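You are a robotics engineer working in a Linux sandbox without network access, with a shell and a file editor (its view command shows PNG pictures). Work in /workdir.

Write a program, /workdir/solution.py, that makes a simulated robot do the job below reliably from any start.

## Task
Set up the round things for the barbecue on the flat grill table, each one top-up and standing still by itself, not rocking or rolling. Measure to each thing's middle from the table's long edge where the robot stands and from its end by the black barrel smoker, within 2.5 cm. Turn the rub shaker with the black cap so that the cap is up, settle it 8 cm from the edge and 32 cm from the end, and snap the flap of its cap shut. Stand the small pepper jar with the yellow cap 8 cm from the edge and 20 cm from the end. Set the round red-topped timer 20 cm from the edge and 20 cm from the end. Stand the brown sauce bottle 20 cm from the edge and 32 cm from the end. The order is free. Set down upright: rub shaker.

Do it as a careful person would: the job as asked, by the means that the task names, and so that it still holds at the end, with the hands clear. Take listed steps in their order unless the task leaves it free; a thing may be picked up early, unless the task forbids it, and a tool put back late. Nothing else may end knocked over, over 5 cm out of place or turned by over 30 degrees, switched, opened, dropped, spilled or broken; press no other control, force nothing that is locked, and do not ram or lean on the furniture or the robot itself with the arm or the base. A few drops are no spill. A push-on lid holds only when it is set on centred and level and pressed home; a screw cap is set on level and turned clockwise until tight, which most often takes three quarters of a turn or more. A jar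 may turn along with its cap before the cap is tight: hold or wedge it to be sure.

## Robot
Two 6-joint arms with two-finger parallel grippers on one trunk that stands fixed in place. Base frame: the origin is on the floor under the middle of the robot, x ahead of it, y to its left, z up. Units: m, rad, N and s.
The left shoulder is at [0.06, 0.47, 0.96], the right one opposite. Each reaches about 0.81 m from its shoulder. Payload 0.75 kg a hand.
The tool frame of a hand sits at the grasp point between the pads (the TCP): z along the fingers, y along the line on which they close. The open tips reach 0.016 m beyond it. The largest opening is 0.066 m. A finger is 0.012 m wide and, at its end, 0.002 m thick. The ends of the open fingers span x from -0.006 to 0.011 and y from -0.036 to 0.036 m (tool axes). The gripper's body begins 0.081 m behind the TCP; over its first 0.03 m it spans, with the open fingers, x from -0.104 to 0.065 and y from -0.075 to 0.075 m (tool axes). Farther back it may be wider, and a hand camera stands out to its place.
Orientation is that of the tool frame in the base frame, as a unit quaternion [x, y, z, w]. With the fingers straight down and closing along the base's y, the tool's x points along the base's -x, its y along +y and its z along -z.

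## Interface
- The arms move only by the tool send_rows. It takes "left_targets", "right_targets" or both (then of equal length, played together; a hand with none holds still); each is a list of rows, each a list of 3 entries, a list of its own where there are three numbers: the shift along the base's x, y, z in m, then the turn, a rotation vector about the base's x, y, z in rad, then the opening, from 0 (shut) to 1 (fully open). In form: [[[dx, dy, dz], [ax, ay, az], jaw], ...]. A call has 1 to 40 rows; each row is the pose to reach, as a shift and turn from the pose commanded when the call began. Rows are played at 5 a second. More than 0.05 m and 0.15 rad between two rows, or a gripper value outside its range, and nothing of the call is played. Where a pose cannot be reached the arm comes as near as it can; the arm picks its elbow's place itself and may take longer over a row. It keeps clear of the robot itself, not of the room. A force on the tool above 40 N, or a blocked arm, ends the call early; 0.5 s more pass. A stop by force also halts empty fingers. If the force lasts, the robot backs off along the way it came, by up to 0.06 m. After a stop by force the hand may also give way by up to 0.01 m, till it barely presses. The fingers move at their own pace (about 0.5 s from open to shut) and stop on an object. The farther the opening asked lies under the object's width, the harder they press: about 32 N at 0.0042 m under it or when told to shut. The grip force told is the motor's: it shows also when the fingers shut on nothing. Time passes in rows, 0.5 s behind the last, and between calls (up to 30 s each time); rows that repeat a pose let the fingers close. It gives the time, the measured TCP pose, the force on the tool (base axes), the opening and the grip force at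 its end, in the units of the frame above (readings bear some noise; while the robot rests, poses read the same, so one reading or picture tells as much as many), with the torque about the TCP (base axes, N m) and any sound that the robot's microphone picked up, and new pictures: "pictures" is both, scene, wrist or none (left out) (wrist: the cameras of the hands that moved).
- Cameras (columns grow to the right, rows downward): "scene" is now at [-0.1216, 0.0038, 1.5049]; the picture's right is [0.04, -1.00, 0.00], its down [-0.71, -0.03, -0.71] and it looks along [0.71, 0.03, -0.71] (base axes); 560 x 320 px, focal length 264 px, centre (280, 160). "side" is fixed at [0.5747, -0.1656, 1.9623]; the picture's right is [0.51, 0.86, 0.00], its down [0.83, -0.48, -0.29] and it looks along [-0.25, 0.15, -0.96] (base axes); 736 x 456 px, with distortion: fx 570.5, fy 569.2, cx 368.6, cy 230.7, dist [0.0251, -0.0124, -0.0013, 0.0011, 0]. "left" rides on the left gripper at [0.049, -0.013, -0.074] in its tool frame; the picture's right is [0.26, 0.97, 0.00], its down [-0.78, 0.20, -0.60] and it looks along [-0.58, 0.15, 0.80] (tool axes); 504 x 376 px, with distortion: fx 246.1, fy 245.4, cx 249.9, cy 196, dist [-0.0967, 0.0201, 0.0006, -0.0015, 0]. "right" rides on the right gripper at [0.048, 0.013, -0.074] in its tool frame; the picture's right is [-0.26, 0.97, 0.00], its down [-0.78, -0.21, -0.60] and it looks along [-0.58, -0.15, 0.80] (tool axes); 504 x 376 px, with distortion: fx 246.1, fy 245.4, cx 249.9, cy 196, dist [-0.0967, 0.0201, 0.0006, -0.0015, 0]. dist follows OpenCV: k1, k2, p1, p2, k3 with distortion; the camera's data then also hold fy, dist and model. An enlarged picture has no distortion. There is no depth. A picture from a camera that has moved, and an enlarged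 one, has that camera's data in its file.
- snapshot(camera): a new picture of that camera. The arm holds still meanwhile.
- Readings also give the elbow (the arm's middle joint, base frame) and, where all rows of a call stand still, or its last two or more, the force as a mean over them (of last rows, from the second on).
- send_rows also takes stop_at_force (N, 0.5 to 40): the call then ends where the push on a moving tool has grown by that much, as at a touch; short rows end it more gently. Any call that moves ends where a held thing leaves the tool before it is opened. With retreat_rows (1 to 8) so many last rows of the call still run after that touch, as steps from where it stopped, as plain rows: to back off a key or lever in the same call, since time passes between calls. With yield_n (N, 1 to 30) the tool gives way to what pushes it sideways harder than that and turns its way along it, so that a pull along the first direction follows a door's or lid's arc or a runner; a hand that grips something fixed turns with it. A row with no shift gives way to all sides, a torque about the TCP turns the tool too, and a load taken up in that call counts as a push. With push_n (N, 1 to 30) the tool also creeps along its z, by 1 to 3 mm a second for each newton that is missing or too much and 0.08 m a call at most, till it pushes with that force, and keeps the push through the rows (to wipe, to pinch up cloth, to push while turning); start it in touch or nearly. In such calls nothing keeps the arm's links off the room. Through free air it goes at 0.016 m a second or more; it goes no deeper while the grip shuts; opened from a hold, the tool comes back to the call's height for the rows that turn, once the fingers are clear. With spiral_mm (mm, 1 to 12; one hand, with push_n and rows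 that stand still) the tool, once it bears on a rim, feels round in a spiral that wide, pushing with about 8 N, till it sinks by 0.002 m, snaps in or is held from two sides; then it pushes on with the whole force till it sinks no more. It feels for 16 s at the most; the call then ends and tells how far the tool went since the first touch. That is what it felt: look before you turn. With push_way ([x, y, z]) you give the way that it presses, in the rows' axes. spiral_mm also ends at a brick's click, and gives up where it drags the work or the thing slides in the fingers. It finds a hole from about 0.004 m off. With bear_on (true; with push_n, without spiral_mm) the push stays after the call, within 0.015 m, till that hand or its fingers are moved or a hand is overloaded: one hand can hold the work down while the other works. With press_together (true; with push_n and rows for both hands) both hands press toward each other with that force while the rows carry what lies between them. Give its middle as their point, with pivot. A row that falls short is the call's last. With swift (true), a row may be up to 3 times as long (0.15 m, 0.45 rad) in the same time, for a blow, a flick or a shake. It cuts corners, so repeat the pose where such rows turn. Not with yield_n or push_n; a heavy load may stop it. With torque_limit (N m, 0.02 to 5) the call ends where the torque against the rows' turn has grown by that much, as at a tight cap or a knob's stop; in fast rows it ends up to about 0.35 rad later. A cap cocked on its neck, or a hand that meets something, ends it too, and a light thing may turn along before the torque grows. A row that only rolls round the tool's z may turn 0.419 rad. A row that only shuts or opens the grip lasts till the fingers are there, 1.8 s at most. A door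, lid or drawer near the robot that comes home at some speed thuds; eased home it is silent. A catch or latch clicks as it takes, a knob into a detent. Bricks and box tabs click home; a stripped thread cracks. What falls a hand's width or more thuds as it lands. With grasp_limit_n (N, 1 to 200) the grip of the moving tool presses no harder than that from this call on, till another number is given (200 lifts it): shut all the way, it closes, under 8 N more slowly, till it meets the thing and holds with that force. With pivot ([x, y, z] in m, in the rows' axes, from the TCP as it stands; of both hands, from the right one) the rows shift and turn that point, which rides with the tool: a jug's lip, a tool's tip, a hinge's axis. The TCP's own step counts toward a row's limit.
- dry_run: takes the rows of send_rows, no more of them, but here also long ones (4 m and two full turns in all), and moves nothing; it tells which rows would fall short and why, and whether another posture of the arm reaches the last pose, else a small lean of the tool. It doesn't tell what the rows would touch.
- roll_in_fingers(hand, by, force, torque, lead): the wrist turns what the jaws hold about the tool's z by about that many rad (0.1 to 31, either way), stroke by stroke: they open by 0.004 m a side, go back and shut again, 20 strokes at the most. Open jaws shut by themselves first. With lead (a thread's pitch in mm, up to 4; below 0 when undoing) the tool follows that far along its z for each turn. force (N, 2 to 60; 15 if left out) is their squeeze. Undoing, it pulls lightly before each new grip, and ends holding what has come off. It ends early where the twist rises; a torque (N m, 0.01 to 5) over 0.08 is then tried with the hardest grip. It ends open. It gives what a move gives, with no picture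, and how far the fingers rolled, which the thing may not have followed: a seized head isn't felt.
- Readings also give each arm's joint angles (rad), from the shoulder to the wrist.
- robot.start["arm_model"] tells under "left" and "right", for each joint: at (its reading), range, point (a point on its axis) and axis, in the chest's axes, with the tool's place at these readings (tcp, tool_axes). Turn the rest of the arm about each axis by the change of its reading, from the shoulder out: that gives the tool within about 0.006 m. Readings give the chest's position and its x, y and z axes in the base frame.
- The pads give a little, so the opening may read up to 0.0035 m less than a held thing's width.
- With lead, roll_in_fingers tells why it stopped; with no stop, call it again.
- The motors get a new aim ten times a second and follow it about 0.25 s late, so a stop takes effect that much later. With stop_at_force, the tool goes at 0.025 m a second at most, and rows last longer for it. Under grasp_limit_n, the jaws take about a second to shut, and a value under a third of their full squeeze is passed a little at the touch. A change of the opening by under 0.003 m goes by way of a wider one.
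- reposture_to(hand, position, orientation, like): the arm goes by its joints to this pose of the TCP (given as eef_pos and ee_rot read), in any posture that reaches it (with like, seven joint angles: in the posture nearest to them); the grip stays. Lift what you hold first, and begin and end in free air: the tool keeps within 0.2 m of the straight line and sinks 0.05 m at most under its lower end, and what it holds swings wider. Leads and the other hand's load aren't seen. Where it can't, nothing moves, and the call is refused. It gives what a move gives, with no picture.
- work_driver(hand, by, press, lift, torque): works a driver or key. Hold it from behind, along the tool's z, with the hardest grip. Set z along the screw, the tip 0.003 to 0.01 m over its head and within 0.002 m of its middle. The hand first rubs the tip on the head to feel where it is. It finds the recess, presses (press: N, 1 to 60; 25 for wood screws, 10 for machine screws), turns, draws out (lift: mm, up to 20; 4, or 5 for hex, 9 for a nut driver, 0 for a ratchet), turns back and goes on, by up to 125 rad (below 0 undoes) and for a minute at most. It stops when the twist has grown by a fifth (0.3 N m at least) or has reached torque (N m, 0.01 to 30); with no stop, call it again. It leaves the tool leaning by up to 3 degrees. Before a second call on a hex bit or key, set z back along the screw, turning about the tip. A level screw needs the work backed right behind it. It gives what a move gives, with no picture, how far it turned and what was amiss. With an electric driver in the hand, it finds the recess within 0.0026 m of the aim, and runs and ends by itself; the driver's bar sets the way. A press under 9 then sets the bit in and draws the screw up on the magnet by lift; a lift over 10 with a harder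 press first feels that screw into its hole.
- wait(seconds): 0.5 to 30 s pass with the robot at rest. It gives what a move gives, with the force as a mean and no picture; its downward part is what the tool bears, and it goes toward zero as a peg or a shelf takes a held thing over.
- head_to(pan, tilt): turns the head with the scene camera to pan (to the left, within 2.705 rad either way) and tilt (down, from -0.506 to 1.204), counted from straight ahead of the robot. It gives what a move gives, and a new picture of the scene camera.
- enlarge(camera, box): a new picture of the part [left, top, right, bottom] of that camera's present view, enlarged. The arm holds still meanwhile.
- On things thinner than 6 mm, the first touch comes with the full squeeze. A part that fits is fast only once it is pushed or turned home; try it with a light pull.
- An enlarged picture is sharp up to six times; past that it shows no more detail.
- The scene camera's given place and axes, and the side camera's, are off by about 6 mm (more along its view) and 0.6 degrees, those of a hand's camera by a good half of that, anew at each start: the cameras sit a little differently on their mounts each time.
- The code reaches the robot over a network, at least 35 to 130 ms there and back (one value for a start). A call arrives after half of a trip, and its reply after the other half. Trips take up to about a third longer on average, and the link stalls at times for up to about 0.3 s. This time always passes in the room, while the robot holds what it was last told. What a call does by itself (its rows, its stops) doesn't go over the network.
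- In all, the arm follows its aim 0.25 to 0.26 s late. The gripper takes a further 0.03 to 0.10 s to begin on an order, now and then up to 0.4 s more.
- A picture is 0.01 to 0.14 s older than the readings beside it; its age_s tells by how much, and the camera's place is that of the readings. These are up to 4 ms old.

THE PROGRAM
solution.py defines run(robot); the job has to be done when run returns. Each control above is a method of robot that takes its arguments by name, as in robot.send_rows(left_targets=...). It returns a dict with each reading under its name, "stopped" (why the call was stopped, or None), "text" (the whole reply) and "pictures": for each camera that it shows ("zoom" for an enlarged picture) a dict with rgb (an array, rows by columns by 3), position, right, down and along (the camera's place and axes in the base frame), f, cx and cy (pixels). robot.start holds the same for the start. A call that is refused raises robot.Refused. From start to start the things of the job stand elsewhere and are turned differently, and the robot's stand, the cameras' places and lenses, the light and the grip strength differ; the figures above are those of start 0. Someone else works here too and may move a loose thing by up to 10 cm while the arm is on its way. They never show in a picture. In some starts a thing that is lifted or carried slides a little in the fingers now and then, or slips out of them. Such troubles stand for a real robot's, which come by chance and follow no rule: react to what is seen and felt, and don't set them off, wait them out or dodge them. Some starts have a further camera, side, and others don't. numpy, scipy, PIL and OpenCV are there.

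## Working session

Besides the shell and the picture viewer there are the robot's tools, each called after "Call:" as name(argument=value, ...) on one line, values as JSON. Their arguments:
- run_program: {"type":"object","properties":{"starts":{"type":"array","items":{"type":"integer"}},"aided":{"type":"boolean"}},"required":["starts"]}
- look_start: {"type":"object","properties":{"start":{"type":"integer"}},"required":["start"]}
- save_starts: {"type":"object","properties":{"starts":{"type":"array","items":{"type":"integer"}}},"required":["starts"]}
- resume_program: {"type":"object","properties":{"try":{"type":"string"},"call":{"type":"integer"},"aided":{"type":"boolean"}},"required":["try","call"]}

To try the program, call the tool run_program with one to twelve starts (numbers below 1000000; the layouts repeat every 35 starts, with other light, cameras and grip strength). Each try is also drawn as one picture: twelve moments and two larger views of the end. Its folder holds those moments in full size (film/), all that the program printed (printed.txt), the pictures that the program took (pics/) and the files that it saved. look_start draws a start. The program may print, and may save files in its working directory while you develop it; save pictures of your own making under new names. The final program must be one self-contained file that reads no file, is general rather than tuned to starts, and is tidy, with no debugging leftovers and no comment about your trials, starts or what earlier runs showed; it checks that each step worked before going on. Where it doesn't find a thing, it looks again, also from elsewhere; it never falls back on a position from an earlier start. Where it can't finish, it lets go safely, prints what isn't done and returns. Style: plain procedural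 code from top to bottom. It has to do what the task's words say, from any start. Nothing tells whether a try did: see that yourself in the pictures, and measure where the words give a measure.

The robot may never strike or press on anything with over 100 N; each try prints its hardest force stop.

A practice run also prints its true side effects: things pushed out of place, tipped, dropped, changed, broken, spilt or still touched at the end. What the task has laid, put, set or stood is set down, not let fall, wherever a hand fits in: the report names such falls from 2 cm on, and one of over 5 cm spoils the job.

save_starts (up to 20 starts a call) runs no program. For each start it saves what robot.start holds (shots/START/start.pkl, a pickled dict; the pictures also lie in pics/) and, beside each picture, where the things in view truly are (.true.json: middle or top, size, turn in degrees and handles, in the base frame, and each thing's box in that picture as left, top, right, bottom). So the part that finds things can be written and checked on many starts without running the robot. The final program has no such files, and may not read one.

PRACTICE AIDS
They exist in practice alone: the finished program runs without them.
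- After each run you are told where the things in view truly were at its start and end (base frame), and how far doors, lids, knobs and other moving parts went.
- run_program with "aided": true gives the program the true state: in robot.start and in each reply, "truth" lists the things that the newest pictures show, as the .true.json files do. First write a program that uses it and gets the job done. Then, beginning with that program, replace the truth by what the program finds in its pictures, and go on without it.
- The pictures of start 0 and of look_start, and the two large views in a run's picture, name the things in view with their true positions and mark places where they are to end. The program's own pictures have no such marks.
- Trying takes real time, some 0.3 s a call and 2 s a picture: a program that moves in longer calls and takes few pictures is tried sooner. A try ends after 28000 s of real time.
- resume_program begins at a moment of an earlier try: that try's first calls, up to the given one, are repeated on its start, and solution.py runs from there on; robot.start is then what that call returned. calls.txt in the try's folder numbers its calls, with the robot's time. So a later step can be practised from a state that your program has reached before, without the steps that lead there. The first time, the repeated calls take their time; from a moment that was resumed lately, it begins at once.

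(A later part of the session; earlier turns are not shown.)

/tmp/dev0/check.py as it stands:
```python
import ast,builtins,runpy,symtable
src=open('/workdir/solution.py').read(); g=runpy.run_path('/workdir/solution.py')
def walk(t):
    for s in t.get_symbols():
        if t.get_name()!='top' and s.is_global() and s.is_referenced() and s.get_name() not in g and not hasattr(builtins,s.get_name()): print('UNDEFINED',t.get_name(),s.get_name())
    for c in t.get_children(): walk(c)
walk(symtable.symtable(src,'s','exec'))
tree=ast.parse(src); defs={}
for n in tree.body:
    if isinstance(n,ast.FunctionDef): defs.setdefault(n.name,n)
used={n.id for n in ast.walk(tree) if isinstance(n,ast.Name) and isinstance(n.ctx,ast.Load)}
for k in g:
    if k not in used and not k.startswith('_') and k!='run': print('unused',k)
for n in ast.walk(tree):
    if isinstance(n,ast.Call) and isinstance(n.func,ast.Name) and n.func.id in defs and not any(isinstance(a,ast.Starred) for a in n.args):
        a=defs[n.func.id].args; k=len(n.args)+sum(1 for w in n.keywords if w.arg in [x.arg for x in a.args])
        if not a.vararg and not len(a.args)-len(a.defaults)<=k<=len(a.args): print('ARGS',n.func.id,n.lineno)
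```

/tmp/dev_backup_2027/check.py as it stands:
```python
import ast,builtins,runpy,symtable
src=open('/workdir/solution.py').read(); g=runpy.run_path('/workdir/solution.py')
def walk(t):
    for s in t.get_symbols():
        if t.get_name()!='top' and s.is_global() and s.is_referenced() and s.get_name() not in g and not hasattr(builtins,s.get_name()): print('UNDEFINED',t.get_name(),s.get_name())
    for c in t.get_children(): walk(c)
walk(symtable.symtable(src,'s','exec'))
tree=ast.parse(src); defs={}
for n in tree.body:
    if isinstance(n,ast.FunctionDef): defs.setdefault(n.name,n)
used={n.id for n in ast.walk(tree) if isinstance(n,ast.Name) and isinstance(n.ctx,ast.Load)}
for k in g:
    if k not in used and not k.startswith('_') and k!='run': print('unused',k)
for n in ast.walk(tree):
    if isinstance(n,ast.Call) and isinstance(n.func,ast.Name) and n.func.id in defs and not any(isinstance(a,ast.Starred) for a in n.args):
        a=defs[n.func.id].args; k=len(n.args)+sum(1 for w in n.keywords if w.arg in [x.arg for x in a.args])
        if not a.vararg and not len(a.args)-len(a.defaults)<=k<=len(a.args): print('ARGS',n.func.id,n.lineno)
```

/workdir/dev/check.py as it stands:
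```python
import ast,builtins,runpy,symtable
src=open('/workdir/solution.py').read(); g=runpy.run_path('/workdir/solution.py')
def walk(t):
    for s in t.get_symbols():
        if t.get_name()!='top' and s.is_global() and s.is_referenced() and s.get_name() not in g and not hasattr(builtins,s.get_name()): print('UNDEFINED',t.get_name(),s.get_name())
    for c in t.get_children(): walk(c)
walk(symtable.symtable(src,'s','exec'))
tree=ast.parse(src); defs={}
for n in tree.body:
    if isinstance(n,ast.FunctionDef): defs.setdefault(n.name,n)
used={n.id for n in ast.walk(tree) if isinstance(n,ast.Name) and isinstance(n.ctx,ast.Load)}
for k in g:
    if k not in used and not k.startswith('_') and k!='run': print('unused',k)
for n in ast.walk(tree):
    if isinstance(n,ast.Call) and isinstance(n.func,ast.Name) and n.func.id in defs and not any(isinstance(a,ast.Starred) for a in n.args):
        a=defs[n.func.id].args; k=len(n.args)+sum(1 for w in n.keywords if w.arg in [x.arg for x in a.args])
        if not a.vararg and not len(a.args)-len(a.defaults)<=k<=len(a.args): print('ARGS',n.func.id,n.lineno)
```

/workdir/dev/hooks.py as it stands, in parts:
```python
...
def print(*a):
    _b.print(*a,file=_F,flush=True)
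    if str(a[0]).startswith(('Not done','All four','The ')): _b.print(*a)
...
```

View /workdir/dev/ends.png

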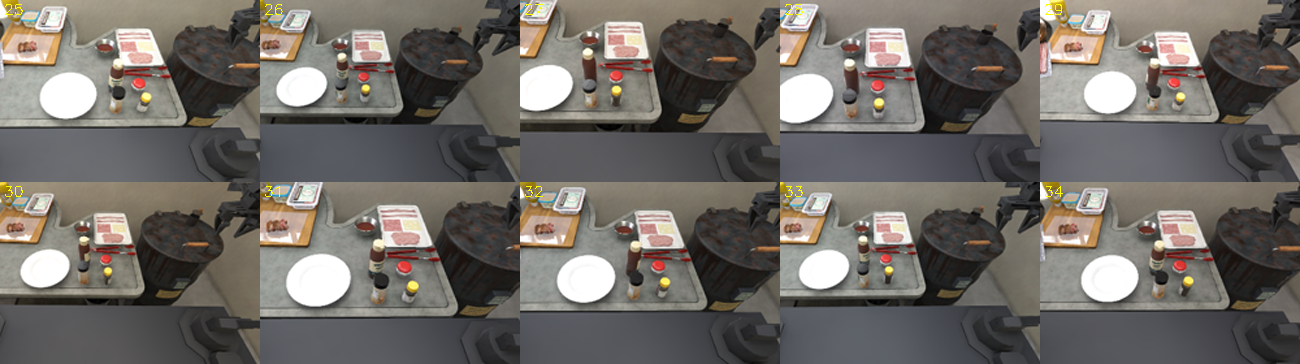

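Call:
run_program(starts=[1069,1098,1136,1158,1194,1231,1268,1310,1356,1395,1427,1469])

```text
start 1069: the program ran to its end; ended at 431 s after 222 calls; force stops 0; side effects: none; picture: runs/034_start1069/film.png
truly, at the start (base frame, m): barbecue rub shaker middle [0.416, 0.294, 0.834], turned -89.0 degrees; grill table front top [0.38, 0.585, 0.8], turned -90.0 degrees; shaker flap middle [0.334, 0.293, 0.84], turned to 62.0 degrees (shut 0.0, open 130.0); spice jar middle [0.528, 0.067, 0.85], turned -3.0 degrees; kitchen timer middle [0.623, 0.121, 0.817], turned -21.0 degrees; barbecue sauce bottle middle [0.608, 0.216, 0.893], turned -148.0 degrees; black sifter cap middle [0.357, 0.296, 0.834], turned -89.0 degrees; sauce flip lid middle [0.608, 0.216, 0.991], turned to -0.0 degrees (shut 0.0, open 150.0); dinner plate middle [0.41, 0.26, 0.812], turned -90.0 degrees; lid middle [0.528, 0.067, 0.894], turned -3.0 degrees
truly, at the end (base frame, m): barbecue rub shaker middle [0.321, 0.035, 0.865], turned 92.0 degrees; grill table front top [0.38, 0.585, 0.8], turned -90.0 degrees; shaker flap middle [0.324, 0.046, 0.936], turned to -0.0 degrees (shut 0.0, open 130.0); spice jar middle [0.33, -0.084, 0.85], turned -24.0 degrees; kitchen timer middle [0.453, -0.078, 0.817], turned -9.0 degrees; barbecue sauce bottle middle [0.452, 0.04, 0.893], turned -169.0 degrees; dinner plate middle [0.41, 0.26, 0.812], turned -90.0 degrees
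truly, parts that move: shaker flap turns from 0 (shut) to 130 (open) degrees: 62 at the start, -0 to 62 on the way, -0 at the end; sauce flip lid turns from 0 (shut) to 150 (open) degrees: -0 at the start, -0 to -0 on the way, -0 at the end; dial turns from 0 (shut) to 355 (open) degrees: 0 at the start, 0 to 0 on the way, 0 at the end
All four things stand on their places, flap shut.

start 1098: the program ran to its end; ended at 442 s after 244 calls; force stops 0; side effects: none; picture: runs/034_start1098/film.png
truly, at the start (base frame, m): barbecue rub shaker middle [0.366, 0.144, 0.834], turned -89.0 degrees; grill table front top [0.33, 0.435, 0.8], turned -90.0 degrees; shaker flap middle [0.284, 0.143, 0.84], turned to 62.0 degrees (shut 0.0, open 130.0); spice jar middle [0.586, -0.054, 0.85], turned -139.0 degrees; kitchen timer middle [0.472, -0.091, 0.817], turned 78.0 degrees; barbecue sauce bottle middle [0.654, 0.08, 0.893], turned -138.0 degrees; dial middle [0.472, -0.091, 0.848], turned to 0.0 degrees (shut 0.0, open 355.0)
truly, at the end (base frame, m): barbecue rub shaker middle [0.286, -0.118, 0.865], turned 50.0 degrees; grill table front top [0.33, 0.435, 0.8], turned -90.0 degrees; shaker flap middle [0.297, -0.112, 0.936], turned to -0.0 degrees (shut 0.0, open 130.0); spice jar middle [0.282, -0.233, 0.85], turned 180.0 degrees; kitchen timer middle [0.394, -0.232, 0.817], turned 79.0 degrees; barbecue sauce bottle middle [0.398, -0.115, 0.893], turned -179.0 degrees; lid middle [0.282, -0.233, 0.894], turned 180.0 degrees; dial middle [0.394, -0.232, 0.848], turned to 0.0 degrees (shut 0.0, open 355.0); sauce flip lid middle [0.398, -0.114, 0.991], turned to -0.0 degrees (shut 0.0, open 150.0); black sifter cap middle [0.286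, -0.118, 0.925], turned 50.0 degrees
truly, parts that move: shaker flap turns from 0 (shut) to 130 (open) degrees: 62 at the start, 0 to 62 on the way, -0 at the end; dial turns from 0 (shut) to 355 (open) degrees: 0 at the start, 0 to 0 on the way, 0 at the end; sauce flip lid turns from 0 (shut) to 150 (open) degrees: -0 at the start, -0 to -0 on the way, -0 at the end
All four things stand on their places, flap shut.

start 1136: the program ran to its end; ended at 327 s after 176 calls; force stops 0; side effects: none; picture: runs/034_start1136/film.png
truly, at the start (base frame, m): barbecue rub shaker middle [0.366, -0.056, 0.834], turned -89.0 degrees; grill table front top [0.33, 0.235, 0.8], turned -90.0 degrees; shaker flap middle [0.284, -0.057, 0.84], turned to 62.0 degrees (shut 0.0, open 130.0); spice jar middle [0.587, -0.284, 0.85], turned -119.0 degrees; kitchen timer middle [0.577, -0.175, 0.817], turned -73.0 degrees; barbecue sauce bottle middle [0.69, -0.16, 0.893], turned -122.0 degrees
truly, at the end (base frame, m): barbecue rub shaker middle [0.274, -0.305, 0.865], turned -93.0 degrees; grill table front top [0.33, 0.235, 0.8], turned -90.0 degrees; shaker flap middle [0.27, -0.316, 0.936], turned to -0.0 degrees (shut 0.0, open 130.0); spice jar middle [0.278, -0.423, 0.85], turned -57.0 degrees; kitchen timer middle [0.393, -0.429, 0.817], turned -72.0 degrees; barbecue sauce bottle middle [0.393, -0.303, 0.893], turned -83.0 degrees; sauce flip lid middle [0.392, -0.303, 0.991], turned to -0.0 degrees (shut 0.0, open 150.0); lid middle [0.278, -0.423, 0.894], turned -57.0 degrees; black sifter cap middle [0.274, -0.305, 0.925], turned -93.0 degrees; dial middle [0.393, -0.429, 0.848], turned to 0.0 degrees (shut 0.0, open 355.0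); tongs middle [0.518, -0.486, 0.815], turned -90.0 degrees; bacon wrapper middle [0.596, 0.398, 0.818], its own corners [[0.437, 0.44, 0.823], [0.479, 0.268, 0.8], [0.775, 0.365, 0.822], [0.632, 0.496, 0.87]], 99% lying open
truly, parts that move: shaker flap turns from 0 (shut) to 130 (open) degrees: 62 at the start, 0 to 62 on the way, -0 at the end; dial turns from 0 (shut) to 355 (open) degrees: 0 at the start, 0 to 0 on the way, 0 at the end; sauce flip lid turns from 0 (shut) to 150 (open) degrees: -0 at the start, -0 to -0 on the way, -0 at the end
All four things stand on their places, flap shut.

start 1158: the program ran to its end; ended at 380 s after 223 calls; force stops 0; side effects: none; picture: runs/034_start1158/film.png
truly, at the start (base frame, m): barbecue rub shaker middle [0.366, 0.294, 0.834], turned -89.0 degrees; grill table front top [0.33, 0.585, 0.8], turned -90.0 degrees; shaker flap middle [0.284, 0.293, 0.84], turned to 62.0 degrees (shut 0.0, open 130.0); spice jar middle [0.563, 0.036, 0.85], turned -85.0 degrees; kitchen timer middle [0.46, 0.061, 0.817], turned -11.0 degrees; barbecue sauce bottle middle [0.551, 0.127, 0.893], turned -13.0 degrees; black sifter cap middle [0.307, 0.296, 0.834], turned -89.0 degrees; sauce flip lid middle [0.551, 0.126, 0.991], turned to -0.0 degrees (shut 0.0, open 150.0); dinner plate middle [0.36, 0.26, 0.812], turned -90.0 degrees; smoker lid middle [0.599, -0.561, 0.872], turned to -0.0 degrees (shut 0.0, open 102.0)
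truly, at the end (base frame, m): barbecue rub shaker middle [0.28, 0.047, 0.865], turned 31.0 degrees; grill table front top [0.33, 0.585, 0.8], turned -90.0 degrees; shaker flap middle [0.291, 0.05, 0.936], turned to -0.0 degrees (shut 0.0, open 130.0); spice jar middle [0.286, -0.078, 0.85], turned -55.0 degrees; kitchen timer middle [0.402, -0.081, 0.817], turned -22.0 degrees; barbecue sauce bottle middle [0.409, 0.044, 0.893], turned -36.0 degrees; dinner plate middle [0.36, 0.26, 0.812], turned -90.0 degrees; smoker lid middle [0.599, -0.561, 0.872], turned to -0.0 degrees (shut 0.0, open 102.0)
truly, parts that move: shaker flap turns from 0 (shut) to 130 (open) degrees: 62 at the start, -0 to 62 on the way, -0 at the end; sauce flip lid turns from 0 (shut) to 150 (open) degrees: -0 at the start, -0 to -0 on the way, -0 at the end; smoker lid turns from 0 (shut) to 102 (open) degrees: -0 at the start, -0 to -0 on the way, -0 at the end; dial turns from 0 (shut) to 355 (open) degrees: 0 at the start, 0 to 0 on the way, 0 at the end
All four things stand on their places, flap shut.

start 1194: the program ran to its end; ended at 353 s after 188 calls; force stops 4, the hardest at 40 N; side effects: none; picture: runs/034_start1194/film.png
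truly, at the start (base frame, m): barbecue rub shaker middle [0.366, 0.144, 0.834], turned -89.0 degrees; grill table front top [0.33, 0.435, 0.8], turned -90.0 degrees; shaker flap middle [0.284, 0.143, 0.84], turned to 62.0 degrees (shut 0.0, open 130.0); spice jar middle [0.478, -0.098, 0.85], turned -5.0 degrees; kitchen timer middle [0.55, 0.011, 0.817], turned 31.0 degrees; barbecue sauce bottle middle [0.646, 0.066, 0.893], turned 8.0 degrees
truly, at the end (base frame, m): barbecue rub shaker middle [0.29, -0.104, 0.865], turned 36.0 degrees; grill table front top [0.33, 0.435, 0.8], turned -90.0 degrees; shaker flap middle [0.302, -0.101, 0.936], turned to -0.0 degrees (shut 0.0, open 130.0); spice jar middle [0.283, -0.228, 0.85], turned 18.0 degrees; kitchen timer middle [0.401, -0.228, 0.817], turned 51.0 degrees; barbecue sauce bottle middle [0.406, -0.112, 0.893], turned -32.0 degrees; lid middle [0.283, -0.228, 0.894], turned 18.0 degrees; dial middle [0.401, -0.228, 0.848], turned to 0.0 degrees (shut 0.0, open 355.0); sauce flip lid middle [0.406, -0.113, 0.991], turned to -0.0 degrees (shut 0.0, open 150.0); black sifter cap middle [0.29, -0.104, 0.925], turned 36.0 degrees
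truly, parts that move: shaker flap turns from 0 (shut) to 130 (open) degrees: 62 at the start, 0 to 62 on the way, -0 at the end; dial turns from 0 (shut) to 355 (open) degrees: 0 at the start, 0 to 0 on the way, 0 at the end; sauce flip lid turns from 0 (shut) to 150 (open) degrees: -0 at the start, -0 to -0 on the way, -0 at the end
All four things stand on their places, flap shut.

start 1231: the program ran to its end; ended at 383 s after 195 calls; force stops 3, the hardest at 40 N; side effects: none; picture: runs/034_start1231/film.png
truly, at the start (base frame, m): barbecue rub shaker middle [0.366, 0.144, 0.834], turned -89.0 degrees; grill table front top [0.33, 0.435, 0.8], turned -90.0 degrees; shaker flap middle [0.284, 0.143, 0.84], turned to 62.0 degrees (shut 0.0, open 130.0); spice jar middle [0.504, -0.076, 0.85], turned -157.0 degrees; kitchen timer middle [0.546, 0.022, 0.817], turned -178.0 degrees; barbecue sauce bottle middle [0.662, 0.071, 0.893], turned 108.0 degrees; tongs middle [0.518, -0.286, 0.815], turned -90.0 degrees
truly, at the end (base frame, m): barbecue rub shaker middle [0.278, -0.1, 0.865], turned 50.0 degrees; grill table front top [0.33, 0.435, 0.8], turned -90.0 degrees; shaker flap middle [0.289, -0.094, 0.936], turned to -0.0 degrees (shut 0.0, open 130.0); spice jar middle [0.279, -0.231, 0.85], turned -158.0 degrees; kitchen timer middle [0.403, -0.23, 0.817], turned -178.0 degrees; barbecue sauce bottle middle [0.408, -0.107, 0.893], turned 69.0 degrees; lid middle [0.279, -0.231, 0.894], turned -158.0 degrees; dial middle [0.403, -0.23, 0.848], turned to 0.0 degrees (shut 0.0, open 355.0); sauce flip lid middle [0.408, -0.107, 0.991], turned to -0.0 degrees (shut 0.0, open 150.0); black sifter cap middle [0.278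, -0.1, 0.925], turned 50.0 degrees
truly, parts that move: shaker flap turns from 0 (shut) to 130 (open) degrees: 62 at the start, -0 to 62 on the way, -0 at the end; dial turns from 0 (shut) to 355 (open) degrees: 0 at the start, 0 to 0 on the way, 0 at the end; sauce flip lid turns from 0 (shut) to 150 (open) degrees: -0 at the start, -0 to -0 on the way, -0 at the end
All four things stand on their places, flap shut.

start 1268: the program ran to its end; ended at 357 s after 188 calls; force stops 3, the hardest at 40 N; side effects: none; picture: runs/034_start1268/film.png
truly, at the start (base frame, m): barbecue rub shaker middle [0.416, 0.294, 0.834], turned -89.0 degrees; grill table front top [0.38, 0.585, 0.8], turned -90.0 degrees; shaker flap middle [0.334, 0.293, 0.84], turned to 62.0 degrees (shut 0.0, open 130.0); spice jar middle [0.547, 0.072, 0.85], turned 124.0 degrees; kitchen timer middle [0.616, 0.158, 0.817], turned 149.0 degrees; barbecue sauce bottle middle [0.743, 0.218, 0.893], turned 75.0 degrees; black sifter cap middle [0.357, 0.296, 0.834], turned -89.0 degrees; dinner plate middle [0.41, 0.26, 0.812], turned -90.0 degrees; lid middle [0.547, 0.072, 0.894], turned 124.0 degrees
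truly, at the end (base frame, m): barbecue rub shaker middle [0.335, 0.037, 0.865], turned 79.0 degrees; grill table front top [0.38, 0.585, 0.8], turned -90.0 degrees; shaker flap middle [0.34, 0.047, 0.936], turned to -0.0 degrees (shut 0.0, open 130.0); spice jar middle [0.334, -0.081, 0.85], turned 106.0 degrees; kitchen timer middle [0.451, -0.077, 0.817], turned 151.0 degrees; barbecue sauce bottle middle [0.456, 0.041, 0.893], turned 75.0 degrees; dinner plate middle [0.41, 0.26, 0.812], turned -90.0 degrees
truly, parts that move: shaker flap turns from 0 (shut) to 130 (open) degrees: 62 at the start, -0 to 62 on the way, -0 at the end; dial turns from 0 (shut) to 355 (open) degrees: 0 at the start, 0 to 0 on the way, 0 at the end; sauce flip lid turns from 0 (shut) to 150 (open) degrees: -0 at the start, -0 to -0 on the way, -0 at the end
All four things stand on their places, flap shut.

start 1310: the program ran to its end; ended at 388 s after 218 calls; force stops 0; side effects: none; picture: runs/034_start1310/film.png
truly, at the start (base frame, m): barbecue rub shaker middle [0.366, 0.144, 0.834], turned -89.0 degrees; grill table front top [0.33, 0.435, 0.8], turned -90.0 degrees; shaker flap middle [0.284, 0.143, 0.84], turned to 62.0 degrees (shut 0.0, open 130.0); spice jar middle [0.583, -0.063, 0.85], turned -174.0 degrees; kitchen timer middle [0.467, -0.081, 0.817], turned -39.0 degrees; barbecue sauce bottle middle [0.615, 0.047, 0.893], turned 75.0 degrees; dial middle [0.467, -0.081, 0.848], turned to 0.0 degrees (shut 0.0, open 355.0)
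truly, at the end (base frame, m): barbecue rub shaker middle [0.283, -0.101, 0.865], turned 48.0 degrees; grill table front top [0.33, 0.435, 0.8], turned -90.0 degrees; shaker flap middle [0.294, -0.095, 0.936], turned to -0.0 degrees (shut 0.0, open 130.0); spice jar middle [0.284, -0.221, 0.85], turned 146.0 degrees; kitchen timer middle [0.405, -0.227, 0.817], turned -37.0 degrees; barbecue sauce bottle middle [0.417, -0.102, 0.893], turned 25.0 degrees; lid middle [0.284, -0.221, 0.894], turned 146.0 degrees; dial middle [0.405, -0.227, 0.848], turned to 0.0 degrees (shut 0.0, open 355.0); sauce flip lid middle [0.417, -0.102, 0.991], turned to -0.0 degrees (shut 0.0, open 150.0); black sifter cap middle [0.283, -0.101, 0.925], turned 48.0 degrees; tongs middle [0.518, -0.286, 0.815], turned -90.0 degrees
truly, parts that move: shaker flap turns from 0 (shut) to 130 (open) degrees: 62 at the start, -0 to 62 on the way, -0 at the end; dial turns from 0 (shut) to 355 (open) degrees: 0 at the start, 0 to 0 on the way, 0 at the end; sauce flip lid turns from 0 (shut) to 150 (open) degrees: -0 at the start, -0 to -0 on the way, -0 at the end
All four things stand on their places, flap shut.

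start 1356: the program ran to its end; ended at 422 s after 225 calls; force stops 3, the hardest at 40 N; side effects: none; picture: runs/034_start1356/film.png
truly, at the start (base frame, m): barbecue rub shaker middle [0.416, 0.294, 0.834], turned -89.0 degrees; grill table front top [0.38, 0.585, 0.8], turned -90.0 degrees; shaker flap middle [0.334, 0.293, 0.84], turned to 62.0 degrees (shut 0.0, open 130.0); spice jar middle [0.623, 0.157, 0.85], turned -124.0 degrees; kitchen timer middle [0.601, 0.07, 0.817], turned -130.0 degrees; barbecue sauce bottle middle [0.734, 0.188, 0.893], turned -115.0 degrees; black sifter cap middle [0.357, 0.296, 0.834], turned -89.0 degrees; dinner plate middle [0.41, 0.26, 0.812], turned -90.0 degrees
truly, at the end (base frame, m): barbecue rub shaker middle [0.326, 0.045, 0.865], turned 87.0 degrees; grill table front top [0.38, 0.585, 0.8], turned -90.0 degrees; shaker flap middle [0.33, 0.056, 0.936], turned to -0.0 degrees (shut 0.0, open 130.0); spice jar middle [0.334, -0.083, 0.85], turned -124.0 degrees; kitchen timer middle [0.453, -0.081, 0.817], turned -159.0 degrees; barbecue sauce bottle middle [0.451, 0.044, 0.893], turned -114.0 degrees; dinner plate middle [0.41, 0.26, 0.812], turned -90.0 degrees
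truly, parts that move: shaker flap turns from 0 (shut) to 130 (open) degrees: 62 at the start, 0 to 62 on the way, -0 at the end; dial turns from 0 (shut) to 355 (open) degrees: 0 at the start, 0 to 0 on the way, 0 at the end; sauce flip lid turns from 0 (shut) to 150 (open) degrees: -0 at the start, -0 to -0 on the way, -0 at the end
All four things stand on their places, flap shut.

start 1395: the program ran to its end; ended at 443 s after 222 calls; force stops 2, the hardest at 40 N; side effects: none; picture: runs/034_start1395/film.png
truly, at the start (base frame, m): barbecue rub shaker middle [0.416, 0.294, 0.834], turned -89.0 degrees; grill table front top [0.38, 0.585, 0.8], turned -90.0 degrees; shaker flap middle [0.334, 0.293, 0.84], turned to 62.0 degrees (shut 0.0, open 130.0); spice jar middle [0.589, 0.073, 0.85], turned 53.0 degrees; kitchen timer middle [0.624, 0.164, 0.817], turned 49.0 degrees; barbecue sauce bottle middle [0.774, 0.22, 0.893], turned 69.0 degrees; black sifter cap middle [0.357, 0.296, 0.834], turned -89.0 degrees; dinner plate middle [0.41, 0.26, 0.812], turned -90.0 degrees; lid middle [0.589, 0.073, 0.894], turned 53.0 degrees
truly, at the end (base frame, m): barbecue rub shaker middle [0.332, 0.044, 0.865], turned 32.0 degrees; grill table front top [0.38, 0.585, 0.8], turned -90.0 degrees; shaker flap middle [0.344, 0.047, 0.936], turned to -0.0 degrees (shut 0.0, open 130.0); spice jar middle [0.338, -0.075, 0.85], turned 52.0 degrees; kitchen timer middle [0.457, -0.079, 0.817], turned 68.0 degrees; barbecue sauce bottle middle [0.455, 0.054, 0.893], turned 8.0 degrees; dinner plate middle [0.41, 0.26, 0.812], turned -90.0 degrees
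truly, parts that move: shaker flap turns from 0 (shut) to 130 (open) degrees: 62 at the start, -0 to 62 on the way, -0 at the end; dial turns from 0 (shut) to 355 (open) degrees: 0 at the start, 0 to 0 on the way, 0 at the end; sauce flip lid turns from 0 (shut) to 150 (open) degrees: -0 at the start, -0 to -0 on the way, -0 at the end
All four things stand on their places, flap shut.

start 1427: the program ran to its end; ended at 504 s after 271 calls; force stops 0; side effects: none; picture: runs/034_start1427/film.png
truly, at the start (base frame, m): barbecue rub shaker middle [0.416, 0.344, 0.834], turned -89.0 degrees; grill table front top [0.38, 0.635, 0.8], turned -90.0 degrees; shaker flap middle [0.334, 0.343, 0.84], turned to 62.0 degrees (shut 0.0, open 130.0); spice jar middle [0.596, 0.141, 0.85], turned 83.0 degrees; kitchen timer middle [0.606, 0.22, 0.817], turned -178.0 degrees; barbecue sauce bottle middle [0.687, 0.267, 0.893], turned 96.0 degrees; black sifter cap middle [0.357, 0.346, 0.834], turned -89.0 degrees; dinner plate middle [0.41, 0.31, 0.812], turned -90.0 degrees; sauce flip lid middle [0.688, 0.267, 0.991], turned to -0.0 degrees (shut 0.0, open 150.0)
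truly, at the end (base frame, m): barbecue rub shaker middle [0.332, 0.077, 0.865], turned 81.0 degrees; grill table front top [0.38, 0.635, 0.8], turned -90.0 degrees; shaker flap middle [0.337, 0.088, 0.936], turned to -0.0 degrees (shut 0.0, open 130.0); spice jar middle [0.332, -0.032, 0.85], turned 71.0 degrees; kitchen timer middle [0.45, -0.024, 0.817], turned 103.0 degrees; barbecue sauce bottle middle [0.444, 0.082, 0.893], turned 85.0 degrees; dinner plate middle [0.41, 0.31, 0.812], turned -90.0 degrees; sauce flip lid middle [0.445, 0.082, 0.991], turned to -0.0 degrees (shut 0.0, open 150.0)
truly, parts that move: shaker flap turns from 0 (shut) to 130 (open) degrees: 62 at the start, 0 to 62 on the way, -0 at the end; sauce flip lid turns from 0 (shut) to 150 (open) degrees: -0 at the start, -0 to -0 on the way, -0 at the end; dial turns from 0 (shut) to 355 (open) degrees: 0 at the start, 0 to 0 on the way, 0 at the end
All four things stand on their places, flap shut.

start 1469: the program ran to its end; ended at 458 s after 260 calls; force stops 2, the hardest at 40 N; side effects: none; picture: runs/034_start1469/film.png
truly, at the start (base frame, m): barbecue rub shaker middle [0.366, 0.144, 0.834], turned -89.0 degrees; grill table front top [0.33, 0.435, 0.8], turned -90.0 degrees; shaker flap middle [0.284, 0.143, 0.84], turned to 62.0 degrees (shut 0.0, open 130.0); spice jar middle [0.581, -0.107, 0.85], turned 89.0 degrees; kitchen timer middle [0.495, -0.104, 0.817], turned 2.0 degrees; barbecue sauce bottle middle [0.709, 0.065, 0.893], turned -45.0 degrees
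truly, at the end (base frame, m): barbecue rub shaker middle [0.281, -0.111, 0.865], turned 74.0 degrees; grill table front top [0.33, 0.435, 0.8], turned -90.0 degrees; shaker flap middle [0.288, -0.1, 0.936], turned to -0.0 degrees (shut 0.0, open 130.0); spice jar middle [0.282, -0.225, 0.85], turned 68.0 degrees; kitchen timer middle [0.403, -0.229, 0.817], turned 100.0 degrees; barbecue sauce bottle middle [0.406, -0.113, 0.893], turned -47.0 degrees; lid middle [0.282, -0.225, 0.894], turned 68.0 degrees; dial middle [0.403, -0.229, 0.848], turned to 1.0 degrees (shut 0.0, open 355.0); sauce flip lid middle [0.406, -0.113, 0.991], turned to -0.0 degrees (shut 0.0, open 150.0); black sifter cap middle [0.281, -0.111, 0.925], turned 74.0 degrees
truly, parts that move: shaker flap turns from 0 (shut) to 130 (open) degrees: 62 at the start, -0 to 62 on the way, -0 at the end; dial turns from 0 (shut) to 355 (open) degrees: 0 at the start, 0 to 1.7 on the way, 1 at the end; sauce flip lid turns from 0 (shut) to 150 (open) degrees: -0 at the start, -0 to -0 on the way, -0 at the end
All four things stand on their places, flap shut.
```

```bash
cd /workdir; python3 - <<'E'
import numpy as np
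R={1069:((.38,.585),(.321,.035),(.33,-.084),(.453,-.078),(.452,.04)),
1098:((.33,.435),(.286,-.118),(.282,-.233),(.394,-.232),(.398,-.115)),
1136:((.33,.235),(.274,-.305),(.278,-.423),(.393,-.429),(.393,-.303)),
1158:((.33,.585),(.28,.047),(.286,-.078),(.402,-.081),(.409,.044)),
1194:((.33,.435),(.29,-.104),(.283,-.228),(.401,-.228),(.406,-.112)),
1231:((.33,.435),(.278,-.1),(.279,-.231),(.403,-.23),(.408,-.107)),
1268:((.38,.585),(.335,.037),(.334,-.081),(.451,-.077),(.456,.041)),
1310:((.33,.435),(.283,-.101),(.284,-.221),(.405,-.227),(.417,-.102)),
1356:((.38,.585),(.326,.045),(.334,-.083),(.453,-.081),(.451,.044)),
1395:((.38,.585),(.332,.044),(.338,-.075),(.457,-.079),(.455,.054)),
1427:((.38,.635),(.332,.077),(.332,-.032),(.45,-.024),(.444,.082)),
1469:((.33,.435),(.281,-.111),(.282,-.225),(.403,-.229),(.406,-.113))}
G=np.array([(.08,.32),(.08,.2),(.2,.2),(.2,.32)])
for s,r in R.items():
    r=np.array(r); print(s,(1e3*np.linalg.norm(r[1:]-(r[0]-[.13,.865])-G,axis=1)).round(1))
E
cmp solution.py runs/034_start1469/solution.py && cmp solution.py runs/033_start25/solution.py && echo "same as tested"; python3 dev/check.py; grep -c -E 'open\(|pickle|hooks|truth' solution.py; grep -n '^import\|^from' solution.py; tail -16 solution.py
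```

```text
1069 [10.3  4.   3.6  2. ]
1098 [10.   3.6  6.3  5.4]
1136 [7.8 7.3 7.1 9.9]
1158 [7.  6.3 2.2 9.8]
1194 [11.7  3.6  2.2  6.3]
1231 [10.2  1.4  3.   8.5]
1268 [5.8 4.1 3.2 6.1]
1310 [ 9.5  9.8  5.8 18.8]
1356 [6.4 5.  3.2 4.1]
1395 [ 4.5  9.4  7.1 14.9]
1427 [13.2  2.8  6.  10. ]
1469 [1.4 5.4 3.2 6.7]
same as tested
0
8:import contextlib
9:import itertools
11:import cv2
12:import numpy as np
13:from scipy.spatial.transform import Rotation


def run(robot):
    state = {"reply": robot.start, "heard": "", "grip_height": 0.0, "jaw": dict.fromkeys(HANDS, 1.0),
             "lead": {hand: np.zeros(6) for hand in HANDS}, "mounts": {hand: [] for hand in HANDS}}
    undone = ["nothing is set up"]
    for _ in range(2):
        try:
            set_up(robot, state, undone)
            break
        except (robot.Refused, ValueError, IndexError) as trouble:
            print("The work was interrupted:", trouble)
            for hand in HANDS:
                with contextlib.suppress(robot.Refused):
                    let_go(robot, state, hand)
    print("Not done: " + "; ".join(undone) + "." if undone else "All four things stand on their places, flap shut.")
```

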